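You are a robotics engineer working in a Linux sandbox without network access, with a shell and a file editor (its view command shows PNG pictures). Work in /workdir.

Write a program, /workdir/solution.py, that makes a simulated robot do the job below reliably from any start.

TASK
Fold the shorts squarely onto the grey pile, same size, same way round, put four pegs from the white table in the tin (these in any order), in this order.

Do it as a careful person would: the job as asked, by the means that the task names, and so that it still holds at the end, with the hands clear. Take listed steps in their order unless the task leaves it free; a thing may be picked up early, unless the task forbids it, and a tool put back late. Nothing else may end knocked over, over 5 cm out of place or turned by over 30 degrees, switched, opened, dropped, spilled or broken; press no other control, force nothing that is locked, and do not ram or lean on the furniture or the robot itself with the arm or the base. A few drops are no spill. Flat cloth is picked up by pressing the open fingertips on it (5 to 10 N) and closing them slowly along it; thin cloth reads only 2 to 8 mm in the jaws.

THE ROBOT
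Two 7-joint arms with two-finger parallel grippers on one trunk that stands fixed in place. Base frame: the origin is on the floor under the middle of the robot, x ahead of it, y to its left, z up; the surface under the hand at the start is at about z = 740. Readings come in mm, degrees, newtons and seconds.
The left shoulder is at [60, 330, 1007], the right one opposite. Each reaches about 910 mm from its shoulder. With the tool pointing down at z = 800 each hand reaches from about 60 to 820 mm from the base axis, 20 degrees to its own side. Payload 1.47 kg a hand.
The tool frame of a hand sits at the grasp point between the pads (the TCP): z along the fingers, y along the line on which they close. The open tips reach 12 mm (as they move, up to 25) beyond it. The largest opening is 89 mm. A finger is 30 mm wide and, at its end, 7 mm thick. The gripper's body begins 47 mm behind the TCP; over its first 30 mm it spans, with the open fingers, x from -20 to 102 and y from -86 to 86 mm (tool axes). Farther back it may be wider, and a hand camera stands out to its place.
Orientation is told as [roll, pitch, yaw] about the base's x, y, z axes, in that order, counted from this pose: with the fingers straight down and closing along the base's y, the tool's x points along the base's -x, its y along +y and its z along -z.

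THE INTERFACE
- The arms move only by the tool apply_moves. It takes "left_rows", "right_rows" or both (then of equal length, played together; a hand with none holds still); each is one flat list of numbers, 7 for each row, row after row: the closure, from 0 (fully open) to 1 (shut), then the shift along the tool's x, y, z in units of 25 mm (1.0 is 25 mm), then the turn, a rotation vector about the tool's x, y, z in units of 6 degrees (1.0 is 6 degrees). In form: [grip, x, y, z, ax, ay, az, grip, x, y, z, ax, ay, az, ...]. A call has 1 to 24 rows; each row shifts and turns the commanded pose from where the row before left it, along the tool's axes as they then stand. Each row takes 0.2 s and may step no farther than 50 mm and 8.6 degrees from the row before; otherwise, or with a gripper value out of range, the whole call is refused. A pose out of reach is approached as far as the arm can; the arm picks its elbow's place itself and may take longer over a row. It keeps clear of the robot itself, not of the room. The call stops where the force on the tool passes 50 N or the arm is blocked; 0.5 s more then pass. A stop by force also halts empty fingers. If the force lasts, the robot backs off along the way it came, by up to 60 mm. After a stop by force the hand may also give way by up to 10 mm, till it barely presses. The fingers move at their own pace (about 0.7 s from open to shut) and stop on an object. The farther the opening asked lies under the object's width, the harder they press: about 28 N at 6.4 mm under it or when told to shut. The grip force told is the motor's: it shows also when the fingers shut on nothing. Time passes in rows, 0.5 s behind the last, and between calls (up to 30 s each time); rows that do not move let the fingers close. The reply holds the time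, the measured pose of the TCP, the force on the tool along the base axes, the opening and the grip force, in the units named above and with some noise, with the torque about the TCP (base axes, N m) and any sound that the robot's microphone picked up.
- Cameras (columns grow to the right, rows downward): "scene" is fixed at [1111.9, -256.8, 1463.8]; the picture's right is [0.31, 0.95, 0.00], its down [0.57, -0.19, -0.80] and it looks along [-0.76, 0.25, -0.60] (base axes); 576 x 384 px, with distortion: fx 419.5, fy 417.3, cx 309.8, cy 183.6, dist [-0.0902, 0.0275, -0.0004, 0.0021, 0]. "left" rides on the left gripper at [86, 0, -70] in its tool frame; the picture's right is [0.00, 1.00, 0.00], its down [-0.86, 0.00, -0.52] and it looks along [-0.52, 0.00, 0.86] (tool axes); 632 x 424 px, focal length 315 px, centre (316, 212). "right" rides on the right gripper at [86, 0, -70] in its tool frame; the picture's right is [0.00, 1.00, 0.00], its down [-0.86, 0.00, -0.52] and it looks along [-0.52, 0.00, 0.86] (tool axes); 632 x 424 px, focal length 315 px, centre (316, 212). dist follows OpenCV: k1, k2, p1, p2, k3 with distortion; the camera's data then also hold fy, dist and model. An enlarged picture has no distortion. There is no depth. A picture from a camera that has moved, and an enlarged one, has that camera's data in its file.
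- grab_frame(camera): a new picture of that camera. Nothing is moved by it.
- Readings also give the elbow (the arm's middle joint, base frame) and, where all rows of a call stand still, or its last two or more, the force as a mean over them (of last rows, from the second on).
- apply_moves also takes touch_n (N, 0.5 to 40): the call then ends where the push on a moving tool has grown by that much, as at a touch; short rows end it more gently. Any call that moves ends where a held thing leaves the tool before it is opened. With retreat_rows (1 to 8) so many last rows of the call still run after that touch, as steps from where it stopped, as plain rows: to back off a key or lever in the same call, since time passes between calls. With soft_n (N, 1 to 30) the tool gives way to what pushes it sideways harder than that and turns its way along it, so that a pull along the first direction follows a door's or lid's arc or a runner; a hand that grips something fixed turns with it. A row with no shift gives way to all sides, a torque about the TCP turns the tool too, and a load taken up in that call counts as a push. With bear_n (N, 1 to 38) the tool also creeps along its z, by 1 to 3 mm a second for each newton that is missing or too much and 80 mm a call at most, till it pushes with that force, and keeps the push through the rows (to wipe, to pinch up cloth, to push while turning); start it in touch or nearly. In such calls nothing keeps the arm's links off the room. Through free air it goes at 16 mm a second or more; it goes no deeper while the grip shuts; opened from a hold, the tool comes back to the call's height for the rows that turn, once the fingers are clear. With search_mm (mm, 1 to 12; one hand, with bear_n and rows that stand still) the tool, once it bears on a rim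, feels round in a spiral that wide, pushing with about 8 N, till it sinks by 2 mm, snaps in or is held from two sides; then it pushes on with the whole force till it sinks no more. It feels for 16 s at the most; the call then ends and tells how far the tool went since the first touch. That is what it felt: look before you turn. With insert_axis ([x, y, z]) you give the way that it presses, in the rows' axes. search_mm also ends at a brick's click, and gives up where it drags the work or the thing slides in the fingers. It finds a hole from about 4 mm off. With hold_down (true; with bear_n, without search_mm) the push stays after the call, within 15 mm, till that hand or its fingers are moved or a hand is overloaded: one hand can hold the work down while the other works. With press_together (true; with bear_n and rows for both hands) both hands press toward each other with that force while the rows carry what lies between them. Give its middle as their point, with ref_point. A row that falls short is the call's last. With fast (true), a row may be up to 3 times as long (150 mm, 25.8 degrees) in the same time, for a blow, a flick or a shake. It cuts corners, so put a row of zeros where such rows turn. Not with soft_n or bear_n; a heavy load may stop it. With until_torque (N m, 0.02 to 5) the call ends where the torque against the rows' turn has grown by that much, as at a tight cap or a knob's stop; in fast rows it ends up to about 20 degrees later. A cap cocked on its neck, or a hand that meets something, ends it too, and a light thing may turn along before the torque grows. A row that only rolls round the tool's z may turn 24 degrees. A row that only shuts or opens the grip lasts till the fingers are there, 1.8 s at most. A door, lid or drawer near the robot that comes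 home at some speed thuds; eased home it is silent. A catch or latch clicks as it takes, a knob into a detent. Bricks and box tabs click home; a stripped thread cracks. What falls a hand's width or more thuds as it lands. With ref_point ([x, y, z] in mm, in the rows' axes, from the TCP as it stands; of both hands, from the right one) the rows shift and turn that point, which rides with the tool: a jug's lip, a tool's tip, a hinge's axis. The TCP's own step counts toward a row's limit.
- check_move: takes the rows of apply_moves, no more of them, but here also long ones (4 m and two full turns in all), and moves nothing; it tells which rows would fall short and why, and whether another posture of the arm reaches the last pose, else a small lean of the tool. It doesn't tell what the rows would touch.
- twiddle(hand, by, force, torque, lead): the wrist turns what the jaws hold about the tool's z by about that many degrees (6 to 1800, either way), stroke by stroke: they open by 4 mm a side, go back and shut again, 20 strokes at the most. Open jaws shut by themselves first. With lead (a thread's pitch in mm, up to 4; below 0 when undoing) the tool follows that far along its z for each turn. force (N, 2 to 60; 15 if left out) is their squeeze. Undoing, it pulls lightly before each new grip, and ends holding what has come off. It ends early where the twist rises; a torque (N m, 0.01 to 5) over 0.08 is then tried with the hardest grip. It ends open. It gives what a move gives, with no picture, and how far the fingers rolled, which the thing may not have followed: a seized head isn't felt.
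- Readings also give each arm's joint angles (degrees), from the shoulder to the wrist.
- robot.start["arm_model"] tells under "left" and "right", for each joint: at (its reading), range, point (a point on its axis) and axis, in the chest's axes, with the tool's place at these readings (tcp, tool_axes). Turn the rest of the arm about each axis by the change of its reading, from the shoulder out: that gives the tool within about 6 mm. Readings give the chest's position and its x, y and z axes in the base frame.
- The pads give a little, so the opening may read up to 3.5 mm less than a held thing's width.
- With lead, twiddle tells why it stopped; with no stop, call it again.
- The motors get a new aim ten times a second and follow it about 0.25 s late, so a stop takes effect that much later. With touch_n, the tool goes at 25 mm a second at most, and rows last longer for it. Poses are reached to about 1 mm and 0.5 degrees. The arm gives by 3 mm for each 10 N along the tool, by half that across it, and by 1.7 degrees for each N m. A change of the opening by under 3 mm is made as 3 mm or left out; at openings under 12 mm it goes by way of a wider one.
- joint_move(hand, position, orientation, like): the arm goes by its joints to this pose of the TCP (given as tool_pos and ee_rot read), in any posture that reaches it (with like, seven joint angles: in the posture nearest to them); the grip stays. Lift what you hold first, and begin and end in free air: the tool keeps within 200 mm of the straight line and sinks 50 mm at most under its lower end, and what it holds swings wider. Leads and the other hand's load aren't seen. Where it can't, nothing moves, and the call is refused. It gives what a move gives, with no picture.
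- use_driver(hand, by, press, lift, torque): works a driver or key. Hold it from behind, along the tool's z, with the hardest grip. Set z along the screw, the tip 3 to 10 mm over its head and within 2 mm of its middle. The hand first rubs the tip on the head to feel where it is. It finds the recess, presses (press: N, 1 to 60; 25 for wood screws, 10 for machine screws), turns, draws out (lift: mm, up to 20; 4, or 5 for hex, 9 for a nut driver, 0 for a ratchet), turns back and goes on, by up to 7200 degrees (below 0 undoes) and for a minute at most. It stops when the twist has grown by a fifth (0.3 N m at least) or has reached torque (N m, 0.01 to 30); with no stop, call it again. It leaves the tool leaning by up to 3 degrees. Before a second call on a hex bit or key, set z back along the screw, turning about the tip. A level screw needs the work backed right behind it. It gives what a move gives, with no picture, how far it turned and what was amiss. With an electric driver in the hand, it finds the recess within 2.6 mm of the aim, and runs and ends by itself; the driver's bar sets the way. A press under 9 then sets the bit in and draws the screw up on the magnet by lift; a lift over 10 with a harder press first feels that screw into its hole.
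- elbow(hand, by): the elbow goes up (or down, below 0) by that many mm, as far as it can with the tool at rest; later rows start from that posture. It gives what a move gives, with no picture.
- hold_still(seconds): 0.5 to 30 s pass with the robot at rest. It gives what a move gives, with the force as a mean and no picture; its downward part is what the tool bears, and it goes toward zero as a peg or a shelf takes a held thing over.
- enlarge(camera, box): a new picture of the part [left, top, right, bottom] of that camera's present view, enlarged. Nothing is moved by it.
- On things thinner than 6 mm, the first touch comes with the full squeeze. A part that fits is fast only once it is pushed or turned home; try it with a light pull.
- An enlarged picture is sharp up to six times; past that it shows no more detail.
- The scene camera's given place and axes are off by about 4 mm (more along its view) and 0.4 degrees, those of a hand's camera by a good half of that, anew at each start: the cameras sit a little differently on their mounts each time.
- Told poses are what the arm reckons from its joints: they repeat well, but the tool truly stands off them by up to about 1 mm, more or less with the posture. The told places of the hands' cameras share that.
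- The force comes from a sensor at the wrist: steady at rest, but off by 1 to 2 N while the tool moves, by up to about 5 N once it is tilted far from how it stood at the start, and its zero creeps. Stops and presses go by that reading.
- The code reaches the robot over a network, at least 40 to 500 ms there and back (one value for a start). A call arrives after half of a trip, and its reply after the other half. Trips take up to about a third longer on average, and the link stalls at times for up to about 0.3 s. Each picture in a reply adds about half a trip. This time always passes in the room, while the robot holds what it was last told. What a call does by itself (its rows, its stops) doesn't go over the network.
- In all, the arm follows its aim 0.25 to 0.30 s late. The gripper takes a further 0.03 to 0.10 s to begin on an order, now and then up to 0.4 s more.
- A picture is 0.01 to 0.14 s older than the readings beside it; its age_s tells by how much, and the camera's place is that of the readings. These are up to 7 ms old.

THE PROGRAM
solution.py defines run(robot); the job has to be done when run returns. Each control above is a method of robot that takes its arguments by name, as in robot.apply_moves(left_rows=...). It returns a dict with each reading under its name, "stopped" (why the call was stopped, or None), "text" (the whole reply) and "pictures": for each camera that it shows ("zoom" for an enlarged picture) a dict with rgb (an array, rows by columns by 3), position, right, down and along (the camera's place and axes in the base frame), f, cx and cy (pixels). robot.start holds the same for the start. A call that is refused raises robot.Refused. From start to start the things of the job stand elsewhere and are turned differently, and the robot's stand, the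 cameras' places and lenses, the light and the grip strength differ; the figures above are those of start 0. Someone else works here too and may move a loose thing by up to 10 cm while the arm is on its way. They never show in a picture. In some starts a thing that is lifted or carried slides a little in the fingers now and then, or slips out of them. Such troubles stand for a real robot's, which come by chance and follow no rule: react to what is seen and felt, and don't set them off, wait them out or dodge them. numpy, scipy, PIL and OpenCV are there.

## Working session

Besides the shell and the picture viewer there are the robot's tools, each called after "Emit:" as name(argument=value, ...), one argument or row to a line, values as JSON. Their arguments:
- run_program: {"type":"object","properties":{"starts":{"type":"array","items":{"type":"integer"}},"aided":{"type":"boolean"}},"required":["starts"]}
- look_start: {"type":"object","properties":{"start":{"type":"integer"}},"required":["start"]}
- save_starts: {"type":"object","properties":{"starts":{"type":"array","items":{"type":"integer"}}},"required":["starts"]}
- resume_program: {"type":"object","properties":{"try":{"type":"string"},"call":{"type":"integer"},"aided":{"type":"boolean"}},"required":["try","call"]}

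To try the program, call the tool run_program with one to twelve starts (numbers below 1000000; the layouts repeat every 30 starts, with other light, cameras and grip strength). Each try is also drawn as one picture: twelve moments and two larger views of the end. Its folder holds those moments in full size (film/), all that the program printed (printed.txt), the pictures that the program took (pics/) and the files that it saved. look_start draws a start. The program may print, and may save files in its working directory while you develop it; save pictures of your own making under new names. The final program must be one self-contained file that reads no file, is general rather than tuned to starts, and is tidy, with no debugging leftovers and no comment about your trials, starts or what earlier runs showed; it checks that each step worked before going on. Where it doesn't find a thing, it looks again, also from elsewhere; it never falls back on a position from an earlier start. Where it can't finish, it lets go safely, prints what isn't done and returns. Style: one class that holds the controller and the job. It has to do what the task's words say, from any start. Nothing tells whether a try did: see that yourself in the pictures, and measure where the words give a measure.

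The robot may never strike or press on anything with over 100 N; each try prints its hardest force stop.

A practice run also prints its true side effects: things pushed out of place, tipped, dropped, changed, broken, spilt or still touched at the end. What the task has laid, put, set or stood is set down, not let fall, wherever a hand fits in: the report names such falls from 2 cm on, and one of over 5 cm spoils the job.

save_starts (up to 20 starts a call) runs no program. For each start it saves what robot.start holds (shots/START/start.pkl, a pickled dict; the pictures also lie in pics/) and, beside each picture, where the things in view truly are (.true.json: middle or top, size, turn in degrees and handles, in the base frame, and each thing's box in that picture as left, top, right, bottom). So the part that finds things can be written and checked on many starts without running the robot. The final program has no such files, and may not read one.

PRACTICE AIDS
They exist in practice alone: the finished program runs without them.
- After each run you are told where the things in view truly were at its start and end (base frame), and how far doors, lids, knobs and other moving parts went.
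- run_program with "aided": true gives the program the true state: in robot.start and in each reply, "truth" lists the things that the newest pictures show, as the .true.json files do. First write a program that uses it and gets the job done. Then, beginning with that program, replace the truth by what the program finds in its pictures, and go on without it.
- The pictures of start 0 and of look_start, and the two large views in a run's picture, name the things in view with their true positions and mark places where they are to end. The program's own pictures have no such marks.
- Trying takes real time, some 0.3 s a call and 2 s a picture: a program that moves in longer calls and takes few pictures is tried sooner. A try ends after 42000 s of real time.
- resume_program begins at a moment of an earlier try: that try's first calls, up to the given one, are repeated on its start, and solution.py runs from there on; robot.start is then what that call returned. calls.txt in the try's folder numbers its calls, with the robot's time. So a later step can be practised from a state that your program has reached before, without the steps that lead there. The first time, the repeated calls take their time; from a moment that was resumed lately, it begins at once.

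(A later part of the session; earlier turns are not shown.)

View /workdir/tmp/a.png

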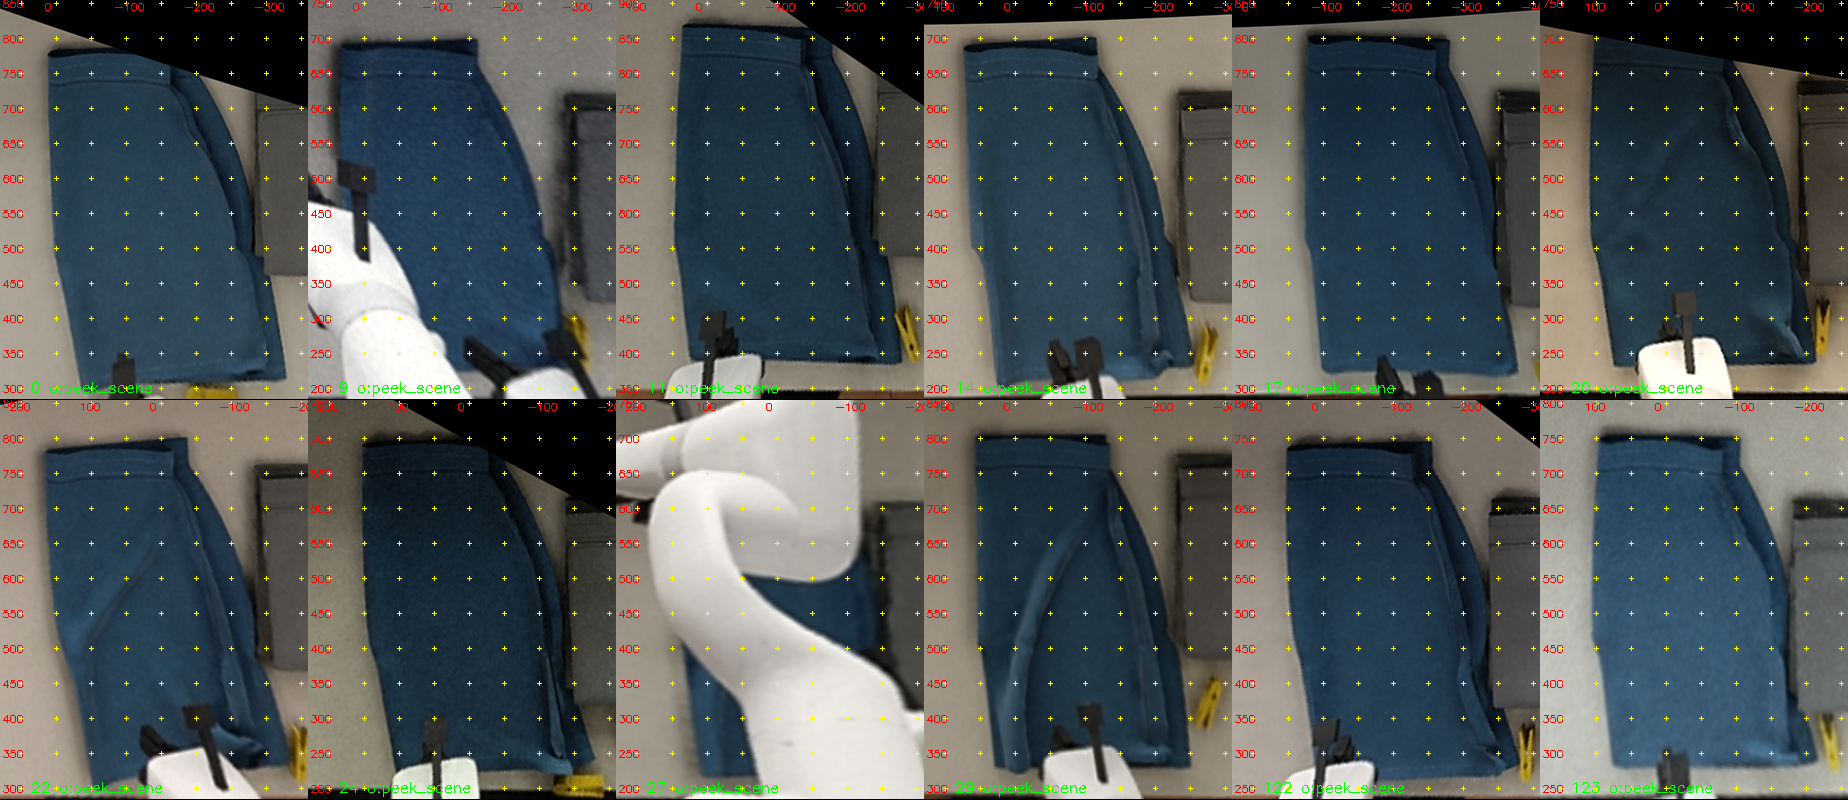

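```bash
cd /workdir; f(){ grep -v "  T " runs/015_start$1/log.txt | sed -n "/$2/,\$p" | sed 's/gather_pegs>//; s/; the comm[^|]*//; s/the force on the tool changed by as much as was asked[^|]*/TOUCH /; s/ f=\[[-0-9,]*\]//; s/.size.: \[[^]]*\], //g; s/.centre.: //g; s/.yaw.: //g; s/.whole.: //g' | grep -v "find_tin\| pic " | cut -c1-230; }; f 20 "fold_onto_pile>measure_for_pile JM" | head -62
```

```text
[40] fold_onto_pile>measure_for_pile JM t=84.8  | r [497,-312,1073] gap=0.0 q=[6,-5,7,102,-21,88,105]
[41] fold_onto_pile>measure_for_pile JM t=87.0  | l [470,9,1073] gap=24.5 q=[24,-1,7,101,20,70,-65]
[42] fold_onto_pile>measure_for_pile t=88.5  | l [471,9,1073] gap=88.8 q=[23,-1,7,101,20,70,-65] | r [497,-312,1073] f=[1,0,0] gap=88.8 q=[6,-5,7,103,-21,88,105]
   = find_pile {[489.4, -353.4], 3.4, 'score': 0.4}
   = measure_for_pile {[469.5, -53.0], 0.9, 'size': [487.3, 321.0]}
[45] fold_onto_pile>take_crease>pinch t=91.4  | l [442,82,780] gap=78.8 q=[26,12,8,131,-3,36,-54] | r [442,-150,781] f=[0,0,0] gap=79.2 q=[12,8,13,138,-2,35,116]
[46] fold_onto_pile>take_crease>pinch t=92.4  | l [441,80,750] gap=79.2 q=[26,17,7,132,-4,32,-53] | r [445,-150,750] f=[0,0,0] gap=79.2 q=[13,13,12,138,-5,30,118]
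[47] fold_onto_pile>take_crease>pinch t=94.4  | l [442,80,737] gap=78.5 q=[26,19,7,132,-5,30,-52] | r [445,-150,736] f=[0,-1,4] gap=77.5 q=[13,15,11,138,-6,28,118]
[48] fold_onto_pile>take_crease>pinch t=99.0  | l [444,78,746] gap=8.5 q=[26,18,7,132,-5,30,-52] | r [447,-149,745] f=[0,1,7] gap=9.2 q=[14,14,11,138,-6,28,118]
   = take_crease 25.0
[49] fold_onto_pile t=101.8  | l [445,79,1048] gap=8.0 q=[24,-3,9,103,1,81,-56] | r [448,-149,1047] f=[0,1,-1] gap=8.8 q=[12,-9,12,109,2,81,113]
[50] fold_onto_pile t=104.8  | l [507,-216,1040] gap=8.0 q=[44,40,16,49,-11,76,-32] | r [523,-455,1044] f=[0,3,-1] gap=8.8 q=[-5,0,-10,100,0,80,71]
   = find_pile {[489.4, -359.4], 3.0, 'score': 0.6}
[53] fold_onto_pile t=107.8  | l [610,-218,1032] gap=8.0 q=[39,46,14,47,-12,60,-37] | r [622,-456,1037] f=[0,5,-1] gap=8.8 q=[-5,21,-10,75,4,84,72]
[54] fold_onto_pile t=111.4  | l [389,-239,795] gap=8.0 q=[50,46,15,76,-13,59,-20] | r [396,-470,795] f=[1,3,0] gap=8.8 q=[-8,-5,-14,150,-2,35,66]
[55] fold_onto_pile t=113.6  | l [323,-242,873] gap=32.0 q=[53,36,17,80,-11,66,-15] | r [330,-473,875] f=[0,0,0] gap=32.0 q=[-14,-28,-14,155,-8,54,66]
[56] misfit t=117.2  | l [383,224,957] gap=88.8 q=[25,-26,-6,139,-3,66,-25] | r [490,-324,1082] f=[1,0,0] gap=88.8 q=[-7,-7,18,103,-19,89,102]
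   = misfit [22.2, 3.5, -19.5, 15.4]
[58] park JM t=119.3  | l [390,514,1024] gap=88.8 q=[-29,-31,0,136,0,60,1]
[59] scan JM t=122.1  | r [313,-299,1063] gap=88.8 q=[7,-64,0,149,0,73,0]
   = loose_pegs [{[235.5, -342.4], 68.8, True}, {[286.5, -227.5], -2.3, True}]
[61] pick_peg>hover JM t=126.5  | r [236,-340,867] gap=88.8 q=[-125,80,129,164,-43,97,-26]
[62] pick_peg>hover t=127.9  | r [236,-339,867] gap=60.0 q=[-125,80,129,164,-43,97,-26]
   = loose_pegs []
[64] pick_peg>hover JM t=131.7  | r [231,-352,1035] gap=60.0 q=[-22,-64,-1,147,12,97,-90]
[65] pick_peg>hover t=132.5  | r [232,-353,1034] gap=60.0 q=[-22,-64,-1,147,12,97,-90]
   = loose_pegs []
[67] pick_peg>hover t=133.4  | r [231,-354,1035] gap=60.0 q=[-22,-63,0,146,11,97,-89]
   = loose_pegs []
[69] pick_peg>hover t=134.4  | r [231,-352,1034] gap=60.0 q=[-22,-64,-1,147,12,97,-90]
   = loose_pegs []
   = pick_peg False
[71] park JM t=137.2  | r [390,-515,1024] gap=60.0 q=[-29,-31,0,136,0,60,1]
[72] scan JM t=140.0  | l [437,395,1063] gap=88.8 q=[1,-29,0,128,-20,70,64]
   = loose_pegs [{[193.9, 317.2], 73.1, True}, {[295.9, 517.7], -38.5, True}]
[74] pick_peg>hover JM t=143.7  | l [237,-341,868] gap=88.8 q=[74,52,2,52,-2,75,-35]
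[75] pick_peg>hover t=145.3  | l [235,-342,866] gap=60.0 q=[75,52,2,53,-2,74,-35]
   = loose_pegs []
[77] pick_peg>hover JM t=146.5  | l [240,-333,1036] gap=60.0 q=[69,38,6,52,3,78,-37]
[78] pick_peg>hover t=147.3  | l [239,-332,1033] gap=60.0 q=[69,37,6,54,3,77,-37]
   = loose_pegs []
[80] pick_peg>hover t=148.3  | l [240,-332,1034] gap=60.0 q=[69,38,6,53,3,77,-38]
   = loose_pegs []
[82] pick_peg>hover t=149.3  | l [240,-333,1035] gap=60.0 q=[69,38,6,52,3,77,-37]
   = loose_pegs []
   = pick_peg False
[84] pick_peg>hover JM t=152.3  | l [286,-227,867] gap=60.0 q=[68,29,0,90,0,61,66]
[85] pick_peg>hover t=153.1  | l [287,-227,867] gap=60.0 q=[67,29,1,90,0,61,66]
   = loose_pegs [{[230.3, -339.7], 69.8, True}, {[283.0, -222.0], -1.0, True}]
[87] pick_peg t=154.7  | l [283,-223,765] gap=36.0 q=[68,36,1,96,-1,47,67]
[88] pick_peg t=156.3  | l [283,-222,744] gap=36.0 q=[68,38,1,97,-1,45,67]
[89] pick_peg t=157.9  | l [283,-222,744] gap=16.8 q=[68,38,1,97,-1,45,68]
[90] pick_peg t=160.1  | l [283,-222,872] gap=16.8 q=[67,28,1,91,-1,61,68]
   = pick_peg True
[91] put_in_tin>locate_tin JM t=164.2  | l [422,511,923] gap=16.8 q=[-44,-24,13,149,27,38,-51]
[93] put_in_tin>set_down t=165.7  | l [460,529,794] gap=16.8 q=[-48,10,21,133,-6,38,-23]
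[94] put_in_tin>set_down t=168.1  | l [459,530,752] gap=16.8 q=[-46,16,19,134,-10,32,-20]
[95] put_in_tin>set_down t=169.8 stopped in row 5 (left hand): TOUCH | l [460,530,748] gap=16.8 q=[-46,17,19,133,-10,31,-20]
[96] put_in_tin>set_down t=170.8  | l [460,530,748] gap=28.5 q=[-46,17,19,133,-10,31,-20]
[97] put_in_tin>set_down t=172.0  | l [460,530,867] gap=28.5 q=[-47,1,21,129,0,50,-27]
   = set_down True
[98] pick_peg>hover JM t=175.8  | l [195,321,867] gap=28.5 q=[-120,77,132,165,-35,99,123]
```

```bash
cd /workdir; ls; ls runs | tail -30; wc -l src/sol.py; cat src/sol.py
```

```text
dev
pics
runs
shots
solution.py
src
start0
tmp
012_start28
012_start29
012_start4
012_start5
012_start8
012_start9
014_start122
014_start123
014_start152
014_start153
014_start2
014_start3
014_start32
014_start33
014_start62
014_start63
014_start92
014_start93
015_start0
015_start11
015_start122
015_start123
015_start14
015_start17
015_start20
015_start22
015_start24
015_start27
015_start29
015_start9
830 src/sol.py
"""Folds the blue shorts onto the grey pile, then puts the four pegs in the tin.

Lengths are in mm and angles in degrees, in the robot's base frame. A pose is (TCP, tool axes).
"""
import itertools
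import math
import re

import cv2
import numpy as np
from scipy.spatial.transform import Rotation

TABLE = 740.0
HANDS = ('left', 'right')
SHOULDER = {'left': np.array([60.0, 330.0, 1007.0]), 'right': np.array([60.0, -330.0, 1007.0])}
TOOL_DOWN = np.diag([-1.0, 1.0, -1.0])
UP = np.array([0.0, 0.0, 1.0])
OPEN = 89.0
WRIST_BEHIND = 247.0                      # from the TCP back to the last wrist joint
WRIST_OFFSET = 76.0                       # from that joint across to the forearm
MAP_ORIGIN = np.array([0.0, -950.0])      # top views have one pixel for each mm
MAP_SIZE = (1150, 1750)
PEG_COUNT, PEG_HEIGHT = 4, 16.0
TIN_SIDE, TIN_HEIGHT, TIN_FLOOR = 120.0, 45.0, 4.0
PILE_TOP = TABLE + 33
PILE_SIZE = np.array([272.0, 310.0])      # crease to waistband, and across
PILE_SHAPE = np.array([(-130, 156), (139, 152), (130, -38), (96, -39), (62, -55), (61, -133), (48, -134),
                       (46, -150), (-31, -144), (-100, -135), (-135, -119)], float)


def turn(axis, angle):
    return Rotation.from_euler(axis, angle, degrees=True).as_matrix()


def aim(azimuth, lean=0.0):
    """Tool axes with the fingers leaning toward the azimuth and the camera on that side."""
    return Rotation.from_euler('zyz', [180, -lean, azimuth], degrees=True).as_matrix() @ TOOL_DOWN


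def heading(azimuth):
    return np.array([math.cos(math.radians(azimuth)), math.sin(math.radians(azimuth)), 0.0])


def azimuth_of(vector):
    return math.degrees(math.atan2(vector[1], vector[0]))


def wrap(angle, period=360.0):
    return (angle + period / 2) % period - period / 2


def at_height(point, z):
    return np.array([point[0], point[1], z], float)


def tip_offset(axes):
    """From the TCP to the lowest point of the fingertips."""
    return 25 * axes[:, 2] - 12 * np.clip(axes[2, 0] / 0.17, -1, 1) * axes[:, 0]


def tip_pose(tip, axes):
    return np.asarray(tip, float) - tip_offset(axes), axes


def stretch(hand, tcp, axes):
    """The distance from shoulder to wrist that a pose needs."""
    joint = tcp - WRIST_BEHIND * axes[:, 2] - SHOULDER[hand]
    along = joint @ axes[:, 2]
    return math.hypot(along, math.sqrt(max(joint @ joint - along ** 2, 0)) - WRIST_OFFSET)


def least_lean(hand, tip, azimuth):
    return next((lean for lean in range(0, 60, 2) if stretch(hand, *tip_pose(tip, aim(azimuth, lean))) < 636), 60)


def reachable(hand, point, axes, near=250.0, far=630.0):
    """The pose that holds the point between the fingertips, leaning as little as the arm allows."""
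    point = np.asarray(point, float)
    ray = (point - SHOULDER[hand]) / np.linalg.norm(point - SHOULDER[hand])
    hinge = np.cross(axes[:, 2], ray)
    hinge /= np.linalg.norm(hinge)
    if stretch(hand, point - 22 * axes[:, 2], axes) > far:
        leans = np.arange(0, max(math.degrees(math.acos(axes[:, 2] @ ray)) - 17, 1))
    else:
        leans = -np.arange(50)
    for lean in leans:
        leant = Rotation.from_rotvec(hinge * lean, degrees=True).as_matrix() @ axes
        if near <= stretch(hand, point - 22 * leant[:, 2], leant) <= far:
            break
    return point - 22 * leant[:, 2], leant


def outlines(mask, least_area):
    """Outlines of the patches in a top view as base-frame points, the largest first."""
    found = cv2.findContours(mask, cv2.RETR_EXTERNAL, cv2.CHAIN_APPROX_NONE)[0]
    found = sorted((c for c in found if cv2.contourArea(c) >= least_area), key=cv2.contourArea, reverse=True)
    return [c[:, 0] + MAP_ORIGIN for c in found]


def to_frame(points, centre, yaw):
    return (np.asarray(points, float)[..., :2] - centre[:2]) @ turn('z', yaw)[:2, :2]


def box_around(points, yaw):
    """The box at this yaw that holds an outline: centre, yaw, size and the outline itself."""
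    local = to_frame(points, np.zeros(2), yaw)
    low, high = np.percentile(local, [0.5, 99.5], axis=0)
    return {'centre': turn('z', yaw)[:2, :2] @ (low + high) / 2, 'yaw': yaw, 'size': high - low, 'outline': points}


def square_yaw(points, around=0.0):
    """The yaw at which the straight parts of an outline run along the axes."""
    def sharpness(yaw):
        local = to_frame(points, points.mean(axis=0), yaw)
        counts = [np.bincount((v - v.min()).astype(int)) for v in local.T]
        return sum((np.convolve(c, np.hanning(11)) ** 2).sum() for c in counts)
    return max(around + np.arange(-20, 20.1, 0.25), key=sharpness)


def place_in(box, x, y, z):
    return at_height(box['centre'], z) + turn('z', box['yaw']) @ [x, y, 0]


def box_distance(box, points):
    return np.linalg.norm(np.maximum(np.abs(to_frame(points, box['centre'], box['yaw'])) - box['size'] / 2, 0), axis=-1)


class Job:
    """The controller of both arms, what their cameras find, and the job itself."""

    def __init__(self, robot):
        self.robot = robot
        self.state = robot.start
        self.opening = {hand: OPEN for hand in HANDS}
        self.shorts = self.pile = self.tin = None
        self.in_tin = 0

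    # ---------------------------------------------------------------- moving

    def tcp(self, hand):
        return np.array(self.state[hand + '_tool_pos'], float)

    def axes(self, hand):
        return Rotation.from_euler('xyz', self.state[hand + '_ee_rot'], degrees=True).as_matrix() @ TOOL_DOWN

    def tip(self, hand):
        return self.tcp(hand) + tip_offset(self.axes(hand))

    def gap(self, hand):
        return self.state[hand + '_finger_gap']

    def holds(self, hand, thickness=1.2):
        return self.opening[hand] == 0 and thickness < self.gap(hand) < 30

    def force(self, hand):
        return np.array(self.state[hand + '_ft_force'], float)

    def shifted(self, hand, shift):
        axes = self.axes(hand)
        return reachable(hand, self.tcp(hand) + 22 * axes[:, 2] + shift, axes, 190, 640)

    def go(self, *keys, step=47.0, carrying=False, **options):
        """Moves through key poses; True if nothing stopped the hands or kept them short.

        A key maps hands to (TCP, axes, opening), cut short or with None for what stays as it is,
        and may ask under 'rows' for at least that many rows.
        """
        hands = [hand for hand in HANDS if any(hand in key for key in keys)]
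        way = [{hand: (self.tcp(hand), self.axes(hand), self.opening[hand]) for hand in hands}]
        for key in keys:
            spans, count = {}, key.get('rows', 1)
            for hand, begin in way[-1].items():
                end = [old if new is None else new for old, new in itertools.zip_longest(begin, key.get(hand, ()))]
                shift, spin = end[0] - begin[0], Rotation.from_matrix(begin[1].T @ end[1]).as_rotvec()
                spans[hand] = (*begin, shift, spin, end[2] - begin[2])
                count = max(count, np.linalg.norm(shift) / step, math.degrees(np.linalg.norm(spin)) / 8.2)
            for part in np.linspace(0, 1, math.ceil(count) + 1)[1:]:
                way.append({hand: (tcp + part * shift, axes @ Rotation.from_rotvec(part * spin).as_matrix(),
                                   opening + part * change)
                            for hand, (tcp, axes, opening, shift, spin, change) in spans.items()})
        while len(way) > 1:
            batch = way[:25]
            self.state = self.robot.apply_moves(**{hand + '_rows': self.rows(hand, batch) for hand in hands}, **options)
            stop = self.state['stopped'] or ''
            row = re.search(r'row (\d+)', stop)
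            done = min(int(row.group(1)), len(batch) - 1) if row else len(batch) - 1
            self.opening.update({hand: batch[done][hand][2] for hand in hands})
            if 'left the tool' in stop and not carrying:
                here = {hand: (self.tcp(hand), self.axes(hand)) for hand in hands}
                return self.go(here, *way[done:], step=step, **options)
            if stop or self.shortfall() > 12:
                return False
            way = way[done:]
        return True

    @staticmethod
    def rows(hand, way):
        numbers = []
        for before, after in zip(way, way[1:]):
            (tcp, axes, _), (next_tcp, next_axes, opening) = before[hand], after[hand]
            spin = Rotation.from_matrix(axes.T @ next_axes).as_rotvec(degrees=True)
            numbers += [np.clip(1 - opening / OPEN, 0, 1), *axes.T @ (next_tcp - tcp) / 25, *spin / 6]
        return [float(number) for number in numbers]

    def shortfall(self):
        notes = ' '.join(str(value) for name, value in self.state.items() if 'reach' in name)
        return max(map(float, re.findall(r'short by ([0-9.]+) mm', notes)), default=0.0)

    def swing(self, hand, tcp, axes, elbow_out=0.0):
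        """Joint move to a pose, in a posture with the elbow high and the wrist far from its limits."""
        side = 1 if hand == 'right' else -1
        bearing = azimuth_of(tcp - SHOULDER[hand])
        spin = wrap(azimuth_of(axes[:, 1]) + 90 - bearing)
        posture = [side * bearing - 0.8 * elbow_out, 25 + 0.3 * elbow_out, elbow_out, 100, -0.5 * elbow_out, 70,
                   -side * spin]
        orientation = Rotation.from_matrix(axes @ TOOL_DOWN).as_euler('xyz', degrees=True)
        try:
            self.state = self.robot.joint_move(hand=hand, position=tcp.tolist(), orientation=orientation.tolist(),
                                               like=posture)
        except self.robot.Refused:
            return False
        return np.linalg.norm(self.tcp(hand) - tcp) < 10

    def travel(self, hand, tcp, axes, elbow_out=0.0):
        """Takes a hand through free air to a pose, by a joint move or else in a straight line."""
        return self.swing(hand, tcp, axes, elbow_out) or self.go({hand: (tcp, axes)})

    def pinch(self, grips, force, rows, inner_stays):
        """Presses the open fingertips on the cloth and closes them along it; grips: hand -> (middle, axes, opening)."""
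        def above(height):
            return {hand: (*tip_pose(middle + height * UP, axes), opening)
                    for hand, (middle, axes, opening) in grips.items()}

        if not (self.go(above(35)) and self.go(above(4), step=25)):
            return
        still = {hand: () for hand in grips}
        self.go({**still, 'rows': 4}, bear_n=force)
        shut = {hand: (self.tcp(hand) + inner_stays * (opening / 2 - 3) * axes[:, 1], None, 0.0)
                for hand, (_, axes, opening) in grips.items()}
        self.go({**shut, 'rows': rows}, still, bear_n=force)

    # ---------------------------------------------------------------- seeing

    def look(self, camera):
        return self.sort_pixels(self.robot.grab_frame(camera=camera)['pictures'][camera], camera)

    def sort_pixels(self, picture, camera):
        """A view: the camera's geometry and a mask for each colour that matters."""
        lens = np.array([[picture['f'], 0, picture['cx'] - 0.5],
                         [0, picture.get('fy', picture['f']), picture['cy'] - 0.5], [0, 0, 1]])
        rgb = np.asarray(picture['rgb'], np.uint8)
        if picture.get('dist') is not None:
            rgb = cv2.undistort(rgb, lens, np.array(picture['dist'], float))
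        rgb = cv2.GaussianBlur(rgb, (0, 0), 0.8).astype(np.float32) + 1
        clear = np.ones(rgb.shape[:2], np.uint8)
        if camera in HANDS:
            for finger in self.finger_shapes(self.gap(camera)):
                pixels = finger @ lens.T
                cv2.fillConvexPoly(clear, cv2.convexHull((pixels[:, :2] / pixels[:, 2:]).astype(np.int32)), 0)
        level = rgb.mean(axis=2)
        plain = (np.ptp(rgb, axis=2) < 0.25 * level) & (clear > 0)
        pale = plain & (level >= np.percentile(level[plain], 70)) if plain.any() else level > 0
        white = np.median(rgb[pale], axis=0)
        red, green, blue = np.moveaxis(rgb / white, 2, 0)
        level = (red + green + blue) / 3
        masks = {'blue': (blue > 1.35 * red) & (green > 1.1 * red) & (blue - red > 0.1),
                 'yellow': (green > 1.9 * blue) & (red > 1.9 * blue) & (green > 0.72 * red) & (green > 0.3),
                 'red': (red > 2.0 * green) & (red > 2.0 * blue) & (red > 0.2),
                 'plain': (np.ptp(rgb / white, axis=2) < 0.25 * level) & (level > 0.12) & (clear > 0)}
        view = {name: mask.astype(np.uint8) * 255 for name, mask in masks.items()}
        view['clear'], view['level'] = clear * 255, np.log(level)
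        view['matrix'] = lens @ np.array([picture['right'], picture['down'], picture['along']], float)
        view['position'] = np.array(picture['position'], float)
        return view

    @staticmethod
    def finger_shapes(gap):
        """The corners of both fingers with their linkage, in the axes of the hand's camera."""
        camera = np.array([[0, 1, 0], [-0.857, 0, -0.515], [-0.515, 0, 0.857]])
        tip = 26 - 14 * (gap / OPEN) ** 2
        levels = ((tip, 16, 9), (tip - 45, 17, 16), (-40, 20, 30))
        for side in (1, -1):
            corners = [(x * half, side * (gap / 2 + y), z) for z, half, thick in levels
                       for x in (1, -1) for y in (-2, thick)]
            yield (np.array(corners) - [86, 0, -70]) @ camera.T

    @staticmethod
    def warp(view, image, z):
        """An image of a view as it would look from straight above if all of it lay at height z."""
        plane = np.column_stack([(1, 0, 0), (0, 1, 0), at_height(MAP_ORIGIN, z) - view['position']])
        return cv2.warpPerspective(image, view['matrix'] @ plane, MAP_SIZE,
                                   flags=cv2.INTER_LINEAR | cv2.WARP_INVERSE_MAP)

    def top_view(self, view, mask, z):
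        return (self.warp(view, mask, z) > 127).astype(np.uint8)

    def solids(self, view, colour, height):
        """Boxes round the footprints of the upright things of one colour that stand on the table."""
        mask = cv2.morphologyEx(view[colour], cv2.MORPH_CLOSE, np.ones((3, 3), np.uint8))
        boxes = []
        for contour in cv2.findContours(mask, cv2.RETR_EXTERNAL, cv2.CHAIN_APPROX_SIMPLE)[0]:
            if cv2.contourArea(contour) < 25:
                continue
            patch = cv2.fillConvexPoly(np.zeros_like(mask), cv2.convexHull(contour), 255)
            rim = (cv2.dilate(patch, np.ones((15, 15), np.uint8)) > patch) & (view['clear'] > 0)
            if (view['plain'] | view['blue'])[rim].sum() < 0.35 * 255 * rim.sum():
                continue
            base = self.top_view(view, patch, TABLE + 2) & self.top_view(view, patch, TABLE + height - 2)
< truncated lines 349-598 >
...d in (1, 0))
        if not self.go(*path[1:], carrying=True):
            reached = np.argmin([np.linalg.norm(key['left'][0] - self.tcp('left')) for key in path])
            if reached < 19:
                self.go(*path[reached::-1])
                self.let_go()
                return False
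            self.go(*upright[reached:])
        self.peek('left', 'right')
        away = {'left': heading(yaw - 90), 'right': heading(yaw - 135)}
        self.go({hand: (None, None, 24.0) for hand in HANDS},
                *[{hand: self.shifted(hand, far * away[hand] + rise * UP) for hand in HANDS}
                  for far, rise in ((12, -3), (38, -3), (38, 60))], step=20)
        return True

    def smooth(self):
        """Strokes the upper layer outward with shut fingers, which rolls out ridges and a turned-up edge."""
        axes = turn('z', self.shorts['yaw']) @ turn('x', 15) @ aim(0)

        def over(x, y, height):
            return {'right': (*reachable('right', place_in(self.shorts, x, y, TABLE + height), axes, near=200), 0.0)}

        self.go({'left': reachable('left', place_in(self.shorts, 370, 170, TABLE + 170), self.axes('left')),
                 **over(80, -130, 70)})
        self.peek('scene')
        keys = []
        for x in (80, 210, 340):
            end = self.edges(self.shorts, x)[0] + 15
            keys += [over(x, -35, 45), over(x, -55, 15), {**over(x, end, 15), 'rows': 8}, over(x, end, 50)]
        self.go(*keys)

    # ---------------------------------------------------------------- second fold: across, onto the pile

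    def measure_for_pile(self):
        """Finds the half-folded shorts and the pile to their right; returns the shorts' box."""
        spots = {'left': place_in(self.shorts, 240, -150, 0), 'right': place_in(self.shorts, 270, -470, 0)}
        for height in (340, 380, 420):
            for hand in ('right', 'left'):
                self.travel(hand, *self.look_pose(hand, spots[hand], -90, height)[:2], elbow_out=20)
            self.go({hand: (None, None, OPEN) for hand in HANDS})
            views = [self.look(hand) for hand in HANDS]
            outline = self.cloth_outline(views, TABLE + 10)
            self.pile = self.find_pile(views[1:], spots['right'], self.shorts['yaw'], 130) or self.pile
            if outline is not None and self.pile:
                return box_around(outline, square_yaw(outline, self.shorts['yaw']))
            rough = self.find_pile([self.look('scene')], spots['right'], self.shorts['yaw'], 300)
            spots['right'] = rough['centre'] if rough else spots['right'] + [40, -30, 0]
        raise RuntimeError('the grey pile was not found')

    def take_crease(self, half, drop, opening):
        """Pinches all layers with both hands, on the line that lies this far from the waistband."""
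        x = half['size'][0] / 2 - drop
        straight = np.median([self.edges(half, x + further)[1] for further in (30, 60, 90, 120)])
        right = self.edges(half, x)[0] + 34
        across = {'left': max(straight - 25, right + 200), 'right': right}
        azimuth = half['yaw'] - 90
        spots = {hand: place_in(half, x, across[hand], TABLE + 6) for hand in HANDS}
        grips = {hand: (spot, aim(azimuth, least_lean(hand, spot, azimuth)), opening) for hand, spot in spots.items()}
        for attempt in range(3):
            self.pinch(grips, 9 + 2 * attempt, 10, False)
            if all(self.holds(hand, 6.5) for hand in HANDS):
                return straight - across['left']
            self.go({hand: (None, None, opening) for hand in HANDS})
        raise RuntimeError('the half-folded shorts could not be pinched up')

    def fold_onto_pile(self):
        half = self.measure_for_pile()
        opening = 78.0
        drop, pleat = self.pile['size'][0] - 2, opening / 2 - 5
        hang = drop - pleat
        inset = self.take_crease(half, drop, opening)
        tips = {hand: self.tip(hand) for hand in HANDS}
        span = np.linalg.norm(tips['left'] - tips['right']) + 4
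        lifts = [{hand: reachable(hand, tips[hand] + rise * UP, aim(half['yaw'] - 90)) for hand in HANDS}
                 for rise in (60, hang + 75)]
        if not self.go(*lifts, step=30, carrying=True):
            raise RuntimeError('the shorts slipped from the fingers')

        def laying(left_to_lay, rise, shift, least_slant=0.0):
            """Both hands while so much cloth still hangs; the crease slants where the left arm is short."""
            frame = turn('z', self.pile['yaw'])
            x = pleat + self.V.get('dx', 3) - self.pile['size'][0] / 2 + left_to_lay + shift
            foot = place_in(self.pile, x, self.pile['size'][1] / 2 - self.V.get('dy', 4) - inset, PILE_TOP + 1)
            for slant in np.arange(least_slant, 50):
                sine, cosine = math.sin(math.radians(slant)), math.cos(math.radians(slant))
                line = frame @ [-sine, cosine, 0]
                left = foot + left_to_lay * (sine * line + cosine * UP) + rise * UP
                if np.linalg.norm((left - SHOULDER['left'])[:2]) < 860:
                    break
            axes = aim(self.pile['yaw'] + slant - 90, slant)
            return {'left': reachable('left', left, axes, far=635),
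                    'right': reachable('right', left + span * (sine * UP - cosine * line), axes, far=625)}, slant

        self.go({**laying(hang, 35, -110)[0], 'rows': 12}, carrying=True)
        views = [self.look(hand) for hand in HANDS]
        self.pile = self.find_pile(views, self.pile['centre'], self.pile['yaw'], 110) or self.pile
        lead = -10
        over, slant = laying(hang, 30, lead)
        keys = [laying(rest, np.interp(rest, [0, 40, hang], [22, 5, 0]), lead * rest / hang,
                       slant * (rest / hang) ** 1.5)[0] for rest in np.linspace(hang, 0, 15)]
        if not (self.go({**over, 'rows': 6}, {'rows': 4}, carrying=True) and self.go(*keys, carrying=True)):
            raise RuntimeError('laying the shorts on the pile was interrupted')
        back = -heading(self.pile['yaw'])
        self.go({**{hand: (self.tcp(hand) + 8 * back, None, 32.0) for hand in HANDS}, 'rows': 2},
                *[{hand: self.shifted(hand, 65 * back + rise * UP) for hand in HANDS} for rise in (5, 80)], step=25)

    def misfit(self):
        """How far the shorts reach past the pile's near, right, far and left edge."""
        self.go({'left': (*reachable('left', place_in(self.shorts, 150, 100, TABLE + 220), aim(-45)), OPEN),
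                 'right': self.look_pose('right', self.pile['centre'], -90, 350)})
        outline = self.cloth_outline([self.look('right')], PILE_TOP + 10)
        if outline is None:
            return np.full(4, np.inf)
        local = to_frame(outline, self.pile['centre'], self.pile['yaw'])
        return np.concatenate([-local.min(axis=0), local.max(axis=0)]) - np.tile(self.pile['size'] / 2, 2)

    # ---------------------------------------------------------------- pegs

    def loose_pegs(self, view):
        self.tin = self.find_tin(view) or self.tin
        return [peg for peg in self.find_pegs(view) if not self.tin or box_distance(self.tin, peg['centre']) > 0]

    def park(self, hand):
        side = 1 if hand == 'left' else -1
        if side * self.tcp(hand)[1] < 400 or self.tcp(hand)[2] < TABLE + 200:
            self.travel(hand, *reachable(hand, [400, side * 520, TABLE + 290], aim(side * 30, 15)))

    def grip_azimuth(self, hand, point, yaw):
        """Of the two ways along this yaw, the one that points away from the shoulder."""
        bearing = azimuth_of(point[:2] - SHOULDER[hand][:2])
        return bearing + wrap(yaw - bearing, 180)

    def hover(self, hand, pose, opening):
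        """Goes to a pose; close to its own shoulder the arm gets there only with the elbow turned out."""
        if np.linalg.norm(pose[0] - self.tcp(hand)) > 130 or (pose[1] * self.axes(hand)).sum() < 2:
            self.swing(hand, *pose, elbow_out=np.interp(stretch(hand, *pose), [150, 230, 300], [80, 50, 0]))
        self.go({hand: (*pose, opening)})

    def pick_peg(self, hand, peg):
        """Looks at a peg from close above, grips it across its middle and lifts it."""
        height = 130
        for _ in range(4):
            axes = aim(self.grip_azimuth(hand, peg['centre'], peg['yaw']), 0 if height < 200 else 12)
            self.hover(hand, reachable(hand, at_height(peg['centre'], TABLE + height), axes, near=200), 60.0)
            nearest = min(self.loose_pegs(self.look(hand)), default=None,
                          key=lambda other: np.linalg.norm(other['centre'] - peg['centre']))
            if nearest is None:
                height = 300
                continue
            moved, peg = np.linalg.norm(nearest['centre'] - peg['centre']), nearest
            if moved < 40 and peg['whole'] and height < 200:
                break
            height = 130
        else:
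            return False
        facing = azimuth_of(self.axes(hand)[:, 0])
        azimuth = facing + wrap(peg['yaw'] - facing, 180)
        tilt = sum(14 * side for side in (1, -1)
                   if box_distance(self.pile, peg['centre'] + side * 60 * heading(azimuth + 90)[:2]) < 15)
        tcp, axes = reachable(hand, at_height(peg['centre'], TABLE + 6), aim(azimuth) @ turn('x', tilt), near=185)
        back, slope = -axes[:, 2], np.abs(axes[2, :2]).sum()
        self.go({hand: (tcp + 70 * back, axes, 36.0)}, {hand: (tcp + 22 * back,)})
        self.go({hand: (tcp + 20 * slope * back,)}, step=5, touch_n=6)
        if np.linalg.norm(self.tcp(hand) - tcp) < 7 + 20 * slope:
            self.go({hand: (tcp + 10 * slope * back, None, 0.0), 'rows': 3})
        self.go({hand: (tcp + 50 * back,)}, {hand: (tcp + 50 * back + 80 * UP,)}, carrying=True)
        return self.holds(hand, 8)

    def set_down(self, hand, spot, yaw, clearance):
        """Lowers the held peg onto the spot until it touches, and lets go; False if it never got there."""
        tcp, axes = reachable(hand, spot + 6 * UP, aim(self.grip_azimuth(hand, spot, yaw)), near=185)
        if not self.go({hand: (tcp + (clearance + 45) * UP, axes)}, {hand: (tcp + clearance * UP,)}, carrying=True):
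            return False
        for depth, step in ((6, 5), (-6, 2)):
            if not self.go({hand: (tcp + depth * UP,)}, step=step, carrying=True, touch_n=4):
                break
        landed = self.tcp(hand)[2] - tcp[2] < PEG_HEIGHT + 4
        if landed:
            self.go({hand: (None, None, self.gap(hand) + 12)})
        self.go({hand: (at_height(self.tcp(hand), tcp[2] + 120),)})
        return landed

    def lay_aside(self, hand, pegs):
        """Lays the held peg on a free spot in the middle of the table; returns where it lies."""
        others = [peg['centre'] for peg in pegs] + ([self.tin['centre']] if self.tin else [])
        spots = [place_in(self.shorts, x, y - 0.6 * self.shorts['centre'][1], TABLE)
                 for y in (0, 70) for x in (110, 210, 310)]
        spot = max(spots, key=lambda s: min([95] + [np.linalg.norm(s[:2] - other) for other in others]))
        self.travel(hand, *reachable(hand, spot + 120 * UP, aim(self.grip_azimuth(hand, spot, 0))))
        self.set_down(hand, spot, 0, 14)
        return {'centre': spot[:2], 'yaw': 0.0}

    def put_in_tin(self):
        """Lays the held peg in the tin: two side by side on its floor, the next two across them."""
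        layer, side = divmod(self.in_tin % PEG_COUNT, 2)
        for offset in (19, 12):
            self.locate_tin(90 * layer)
            if not self.holds('left', 8):
                return
            yaw = wrap(self.tin['yaw'], 90) + 90 * layer
            spot = at_height(self.tin['centre'], TABLE + TIN_FLOOR + layer * PEG_HEIGHT)
            spot += (1 - 2 * side) * offset * heading(yaw + 90)
            if self.set_down('left', spot, yaw, TABLE + TIN_HEIGHT + 6 - spot[2]):
                self.in_tin += 1
                return

    def scan(self, hand, spots, pegs):
        """Adds to the pegs those that the hand sees lying loose round some spots on the table."""
        for x, y in spots:
            spot = place_in(self.shorts, x, y, 0)
            azimuth = azimuth_of(spot - SHOULDER[hand]) + (45 if hand == 'left' else 0)
            self.travel(hand, *self.look_pose(hand, spot, azimuth, 330)[:2])
            pegs += [peg for peg in self.loose_pegs(self.look(hand))
                     if all(np.linalg.norm(peg['centre'] - other['centre']) > 30 for other in pegs)]

    def gather_pegs(self):
        """The left hand fills the tin; the right hand first passes over the pegs that only it can reach."""
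        for attempt in range(4):
            pegs = []
            self.park('left')
            self.scan('right', [(120, -420), (150, -130), (480, -330)][:3 if attempt else 1], pegs)
            for number, peg in enumerate(pegs):
                left, right = (np.linalg.norm(peg['centre'] - SHOULDER[hand][:2]) for hand in HANDS)
                if (left > 690 or right < 210) and self.pick_peg('right', peg):
                    pegs[number] = self.lay_aside('right', pegs)
            self.park('right')
            self.scan('left', [(220, 300), (480, 150)][:2 if attempt else 1], pegs)
            for peg in pegs:
                if np.linalg.norm(peg['centre'] - SHOULDER['left'][:2]) < 780 and self.pick_peg('left', peg):
                    self.put_in_tin()
                    if self.holds('left', 8):
                        self.lay_aside('left', pegs)
            self.locate_tin()
            if self.in_tin >= PEG_COUNT and not self.loose_pegs(self.look('left')):
                return
        raise RuntimeError(f'only {self.in_tin} of {PEG_COUNT} pegs are in the tin')

    # ---------------------------------------------------------------- the job

    def let_go(self):
        """Lowers whatever a hand still holds until it touches, opens, and lifts both hands clear."""
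        holding = list(filter(self.holds, HANDS))
        if holding:
            self.go({hand: self.shifted(hand, (TABLE + 10 - self.tip(hand)[2]) * UP) for hand in holding},
                    step=6, touch_n=5)
            self.go({hand: (None, None, 34.0) for hand in holding})
        self.go({hand: self.shifted(hand, max(TABLE + 150 - self.tip(hand)[2], 0) * UP) for hand in HANDS})

    V = {}

    def peek(self, *cameras):
        for camera in cameras:
            self.robot.grab_frame(camera=camera)

    def run(self):
        try:
            for _ in range(3):
                self.survey()
                self.free_shorts()
                if self.fold_lengthwise():
                    break
            self.smooth()
            self.fold_onto_pile()
            print('misfit', self.misfit().round())
            if self.V.get('pegs', True):
                self.gather_pegs()
        except RuntimeError as trouble:
            print('Not done:', trouble)
            self.let_go()


def run(robot):
    Job(robot).run()
```

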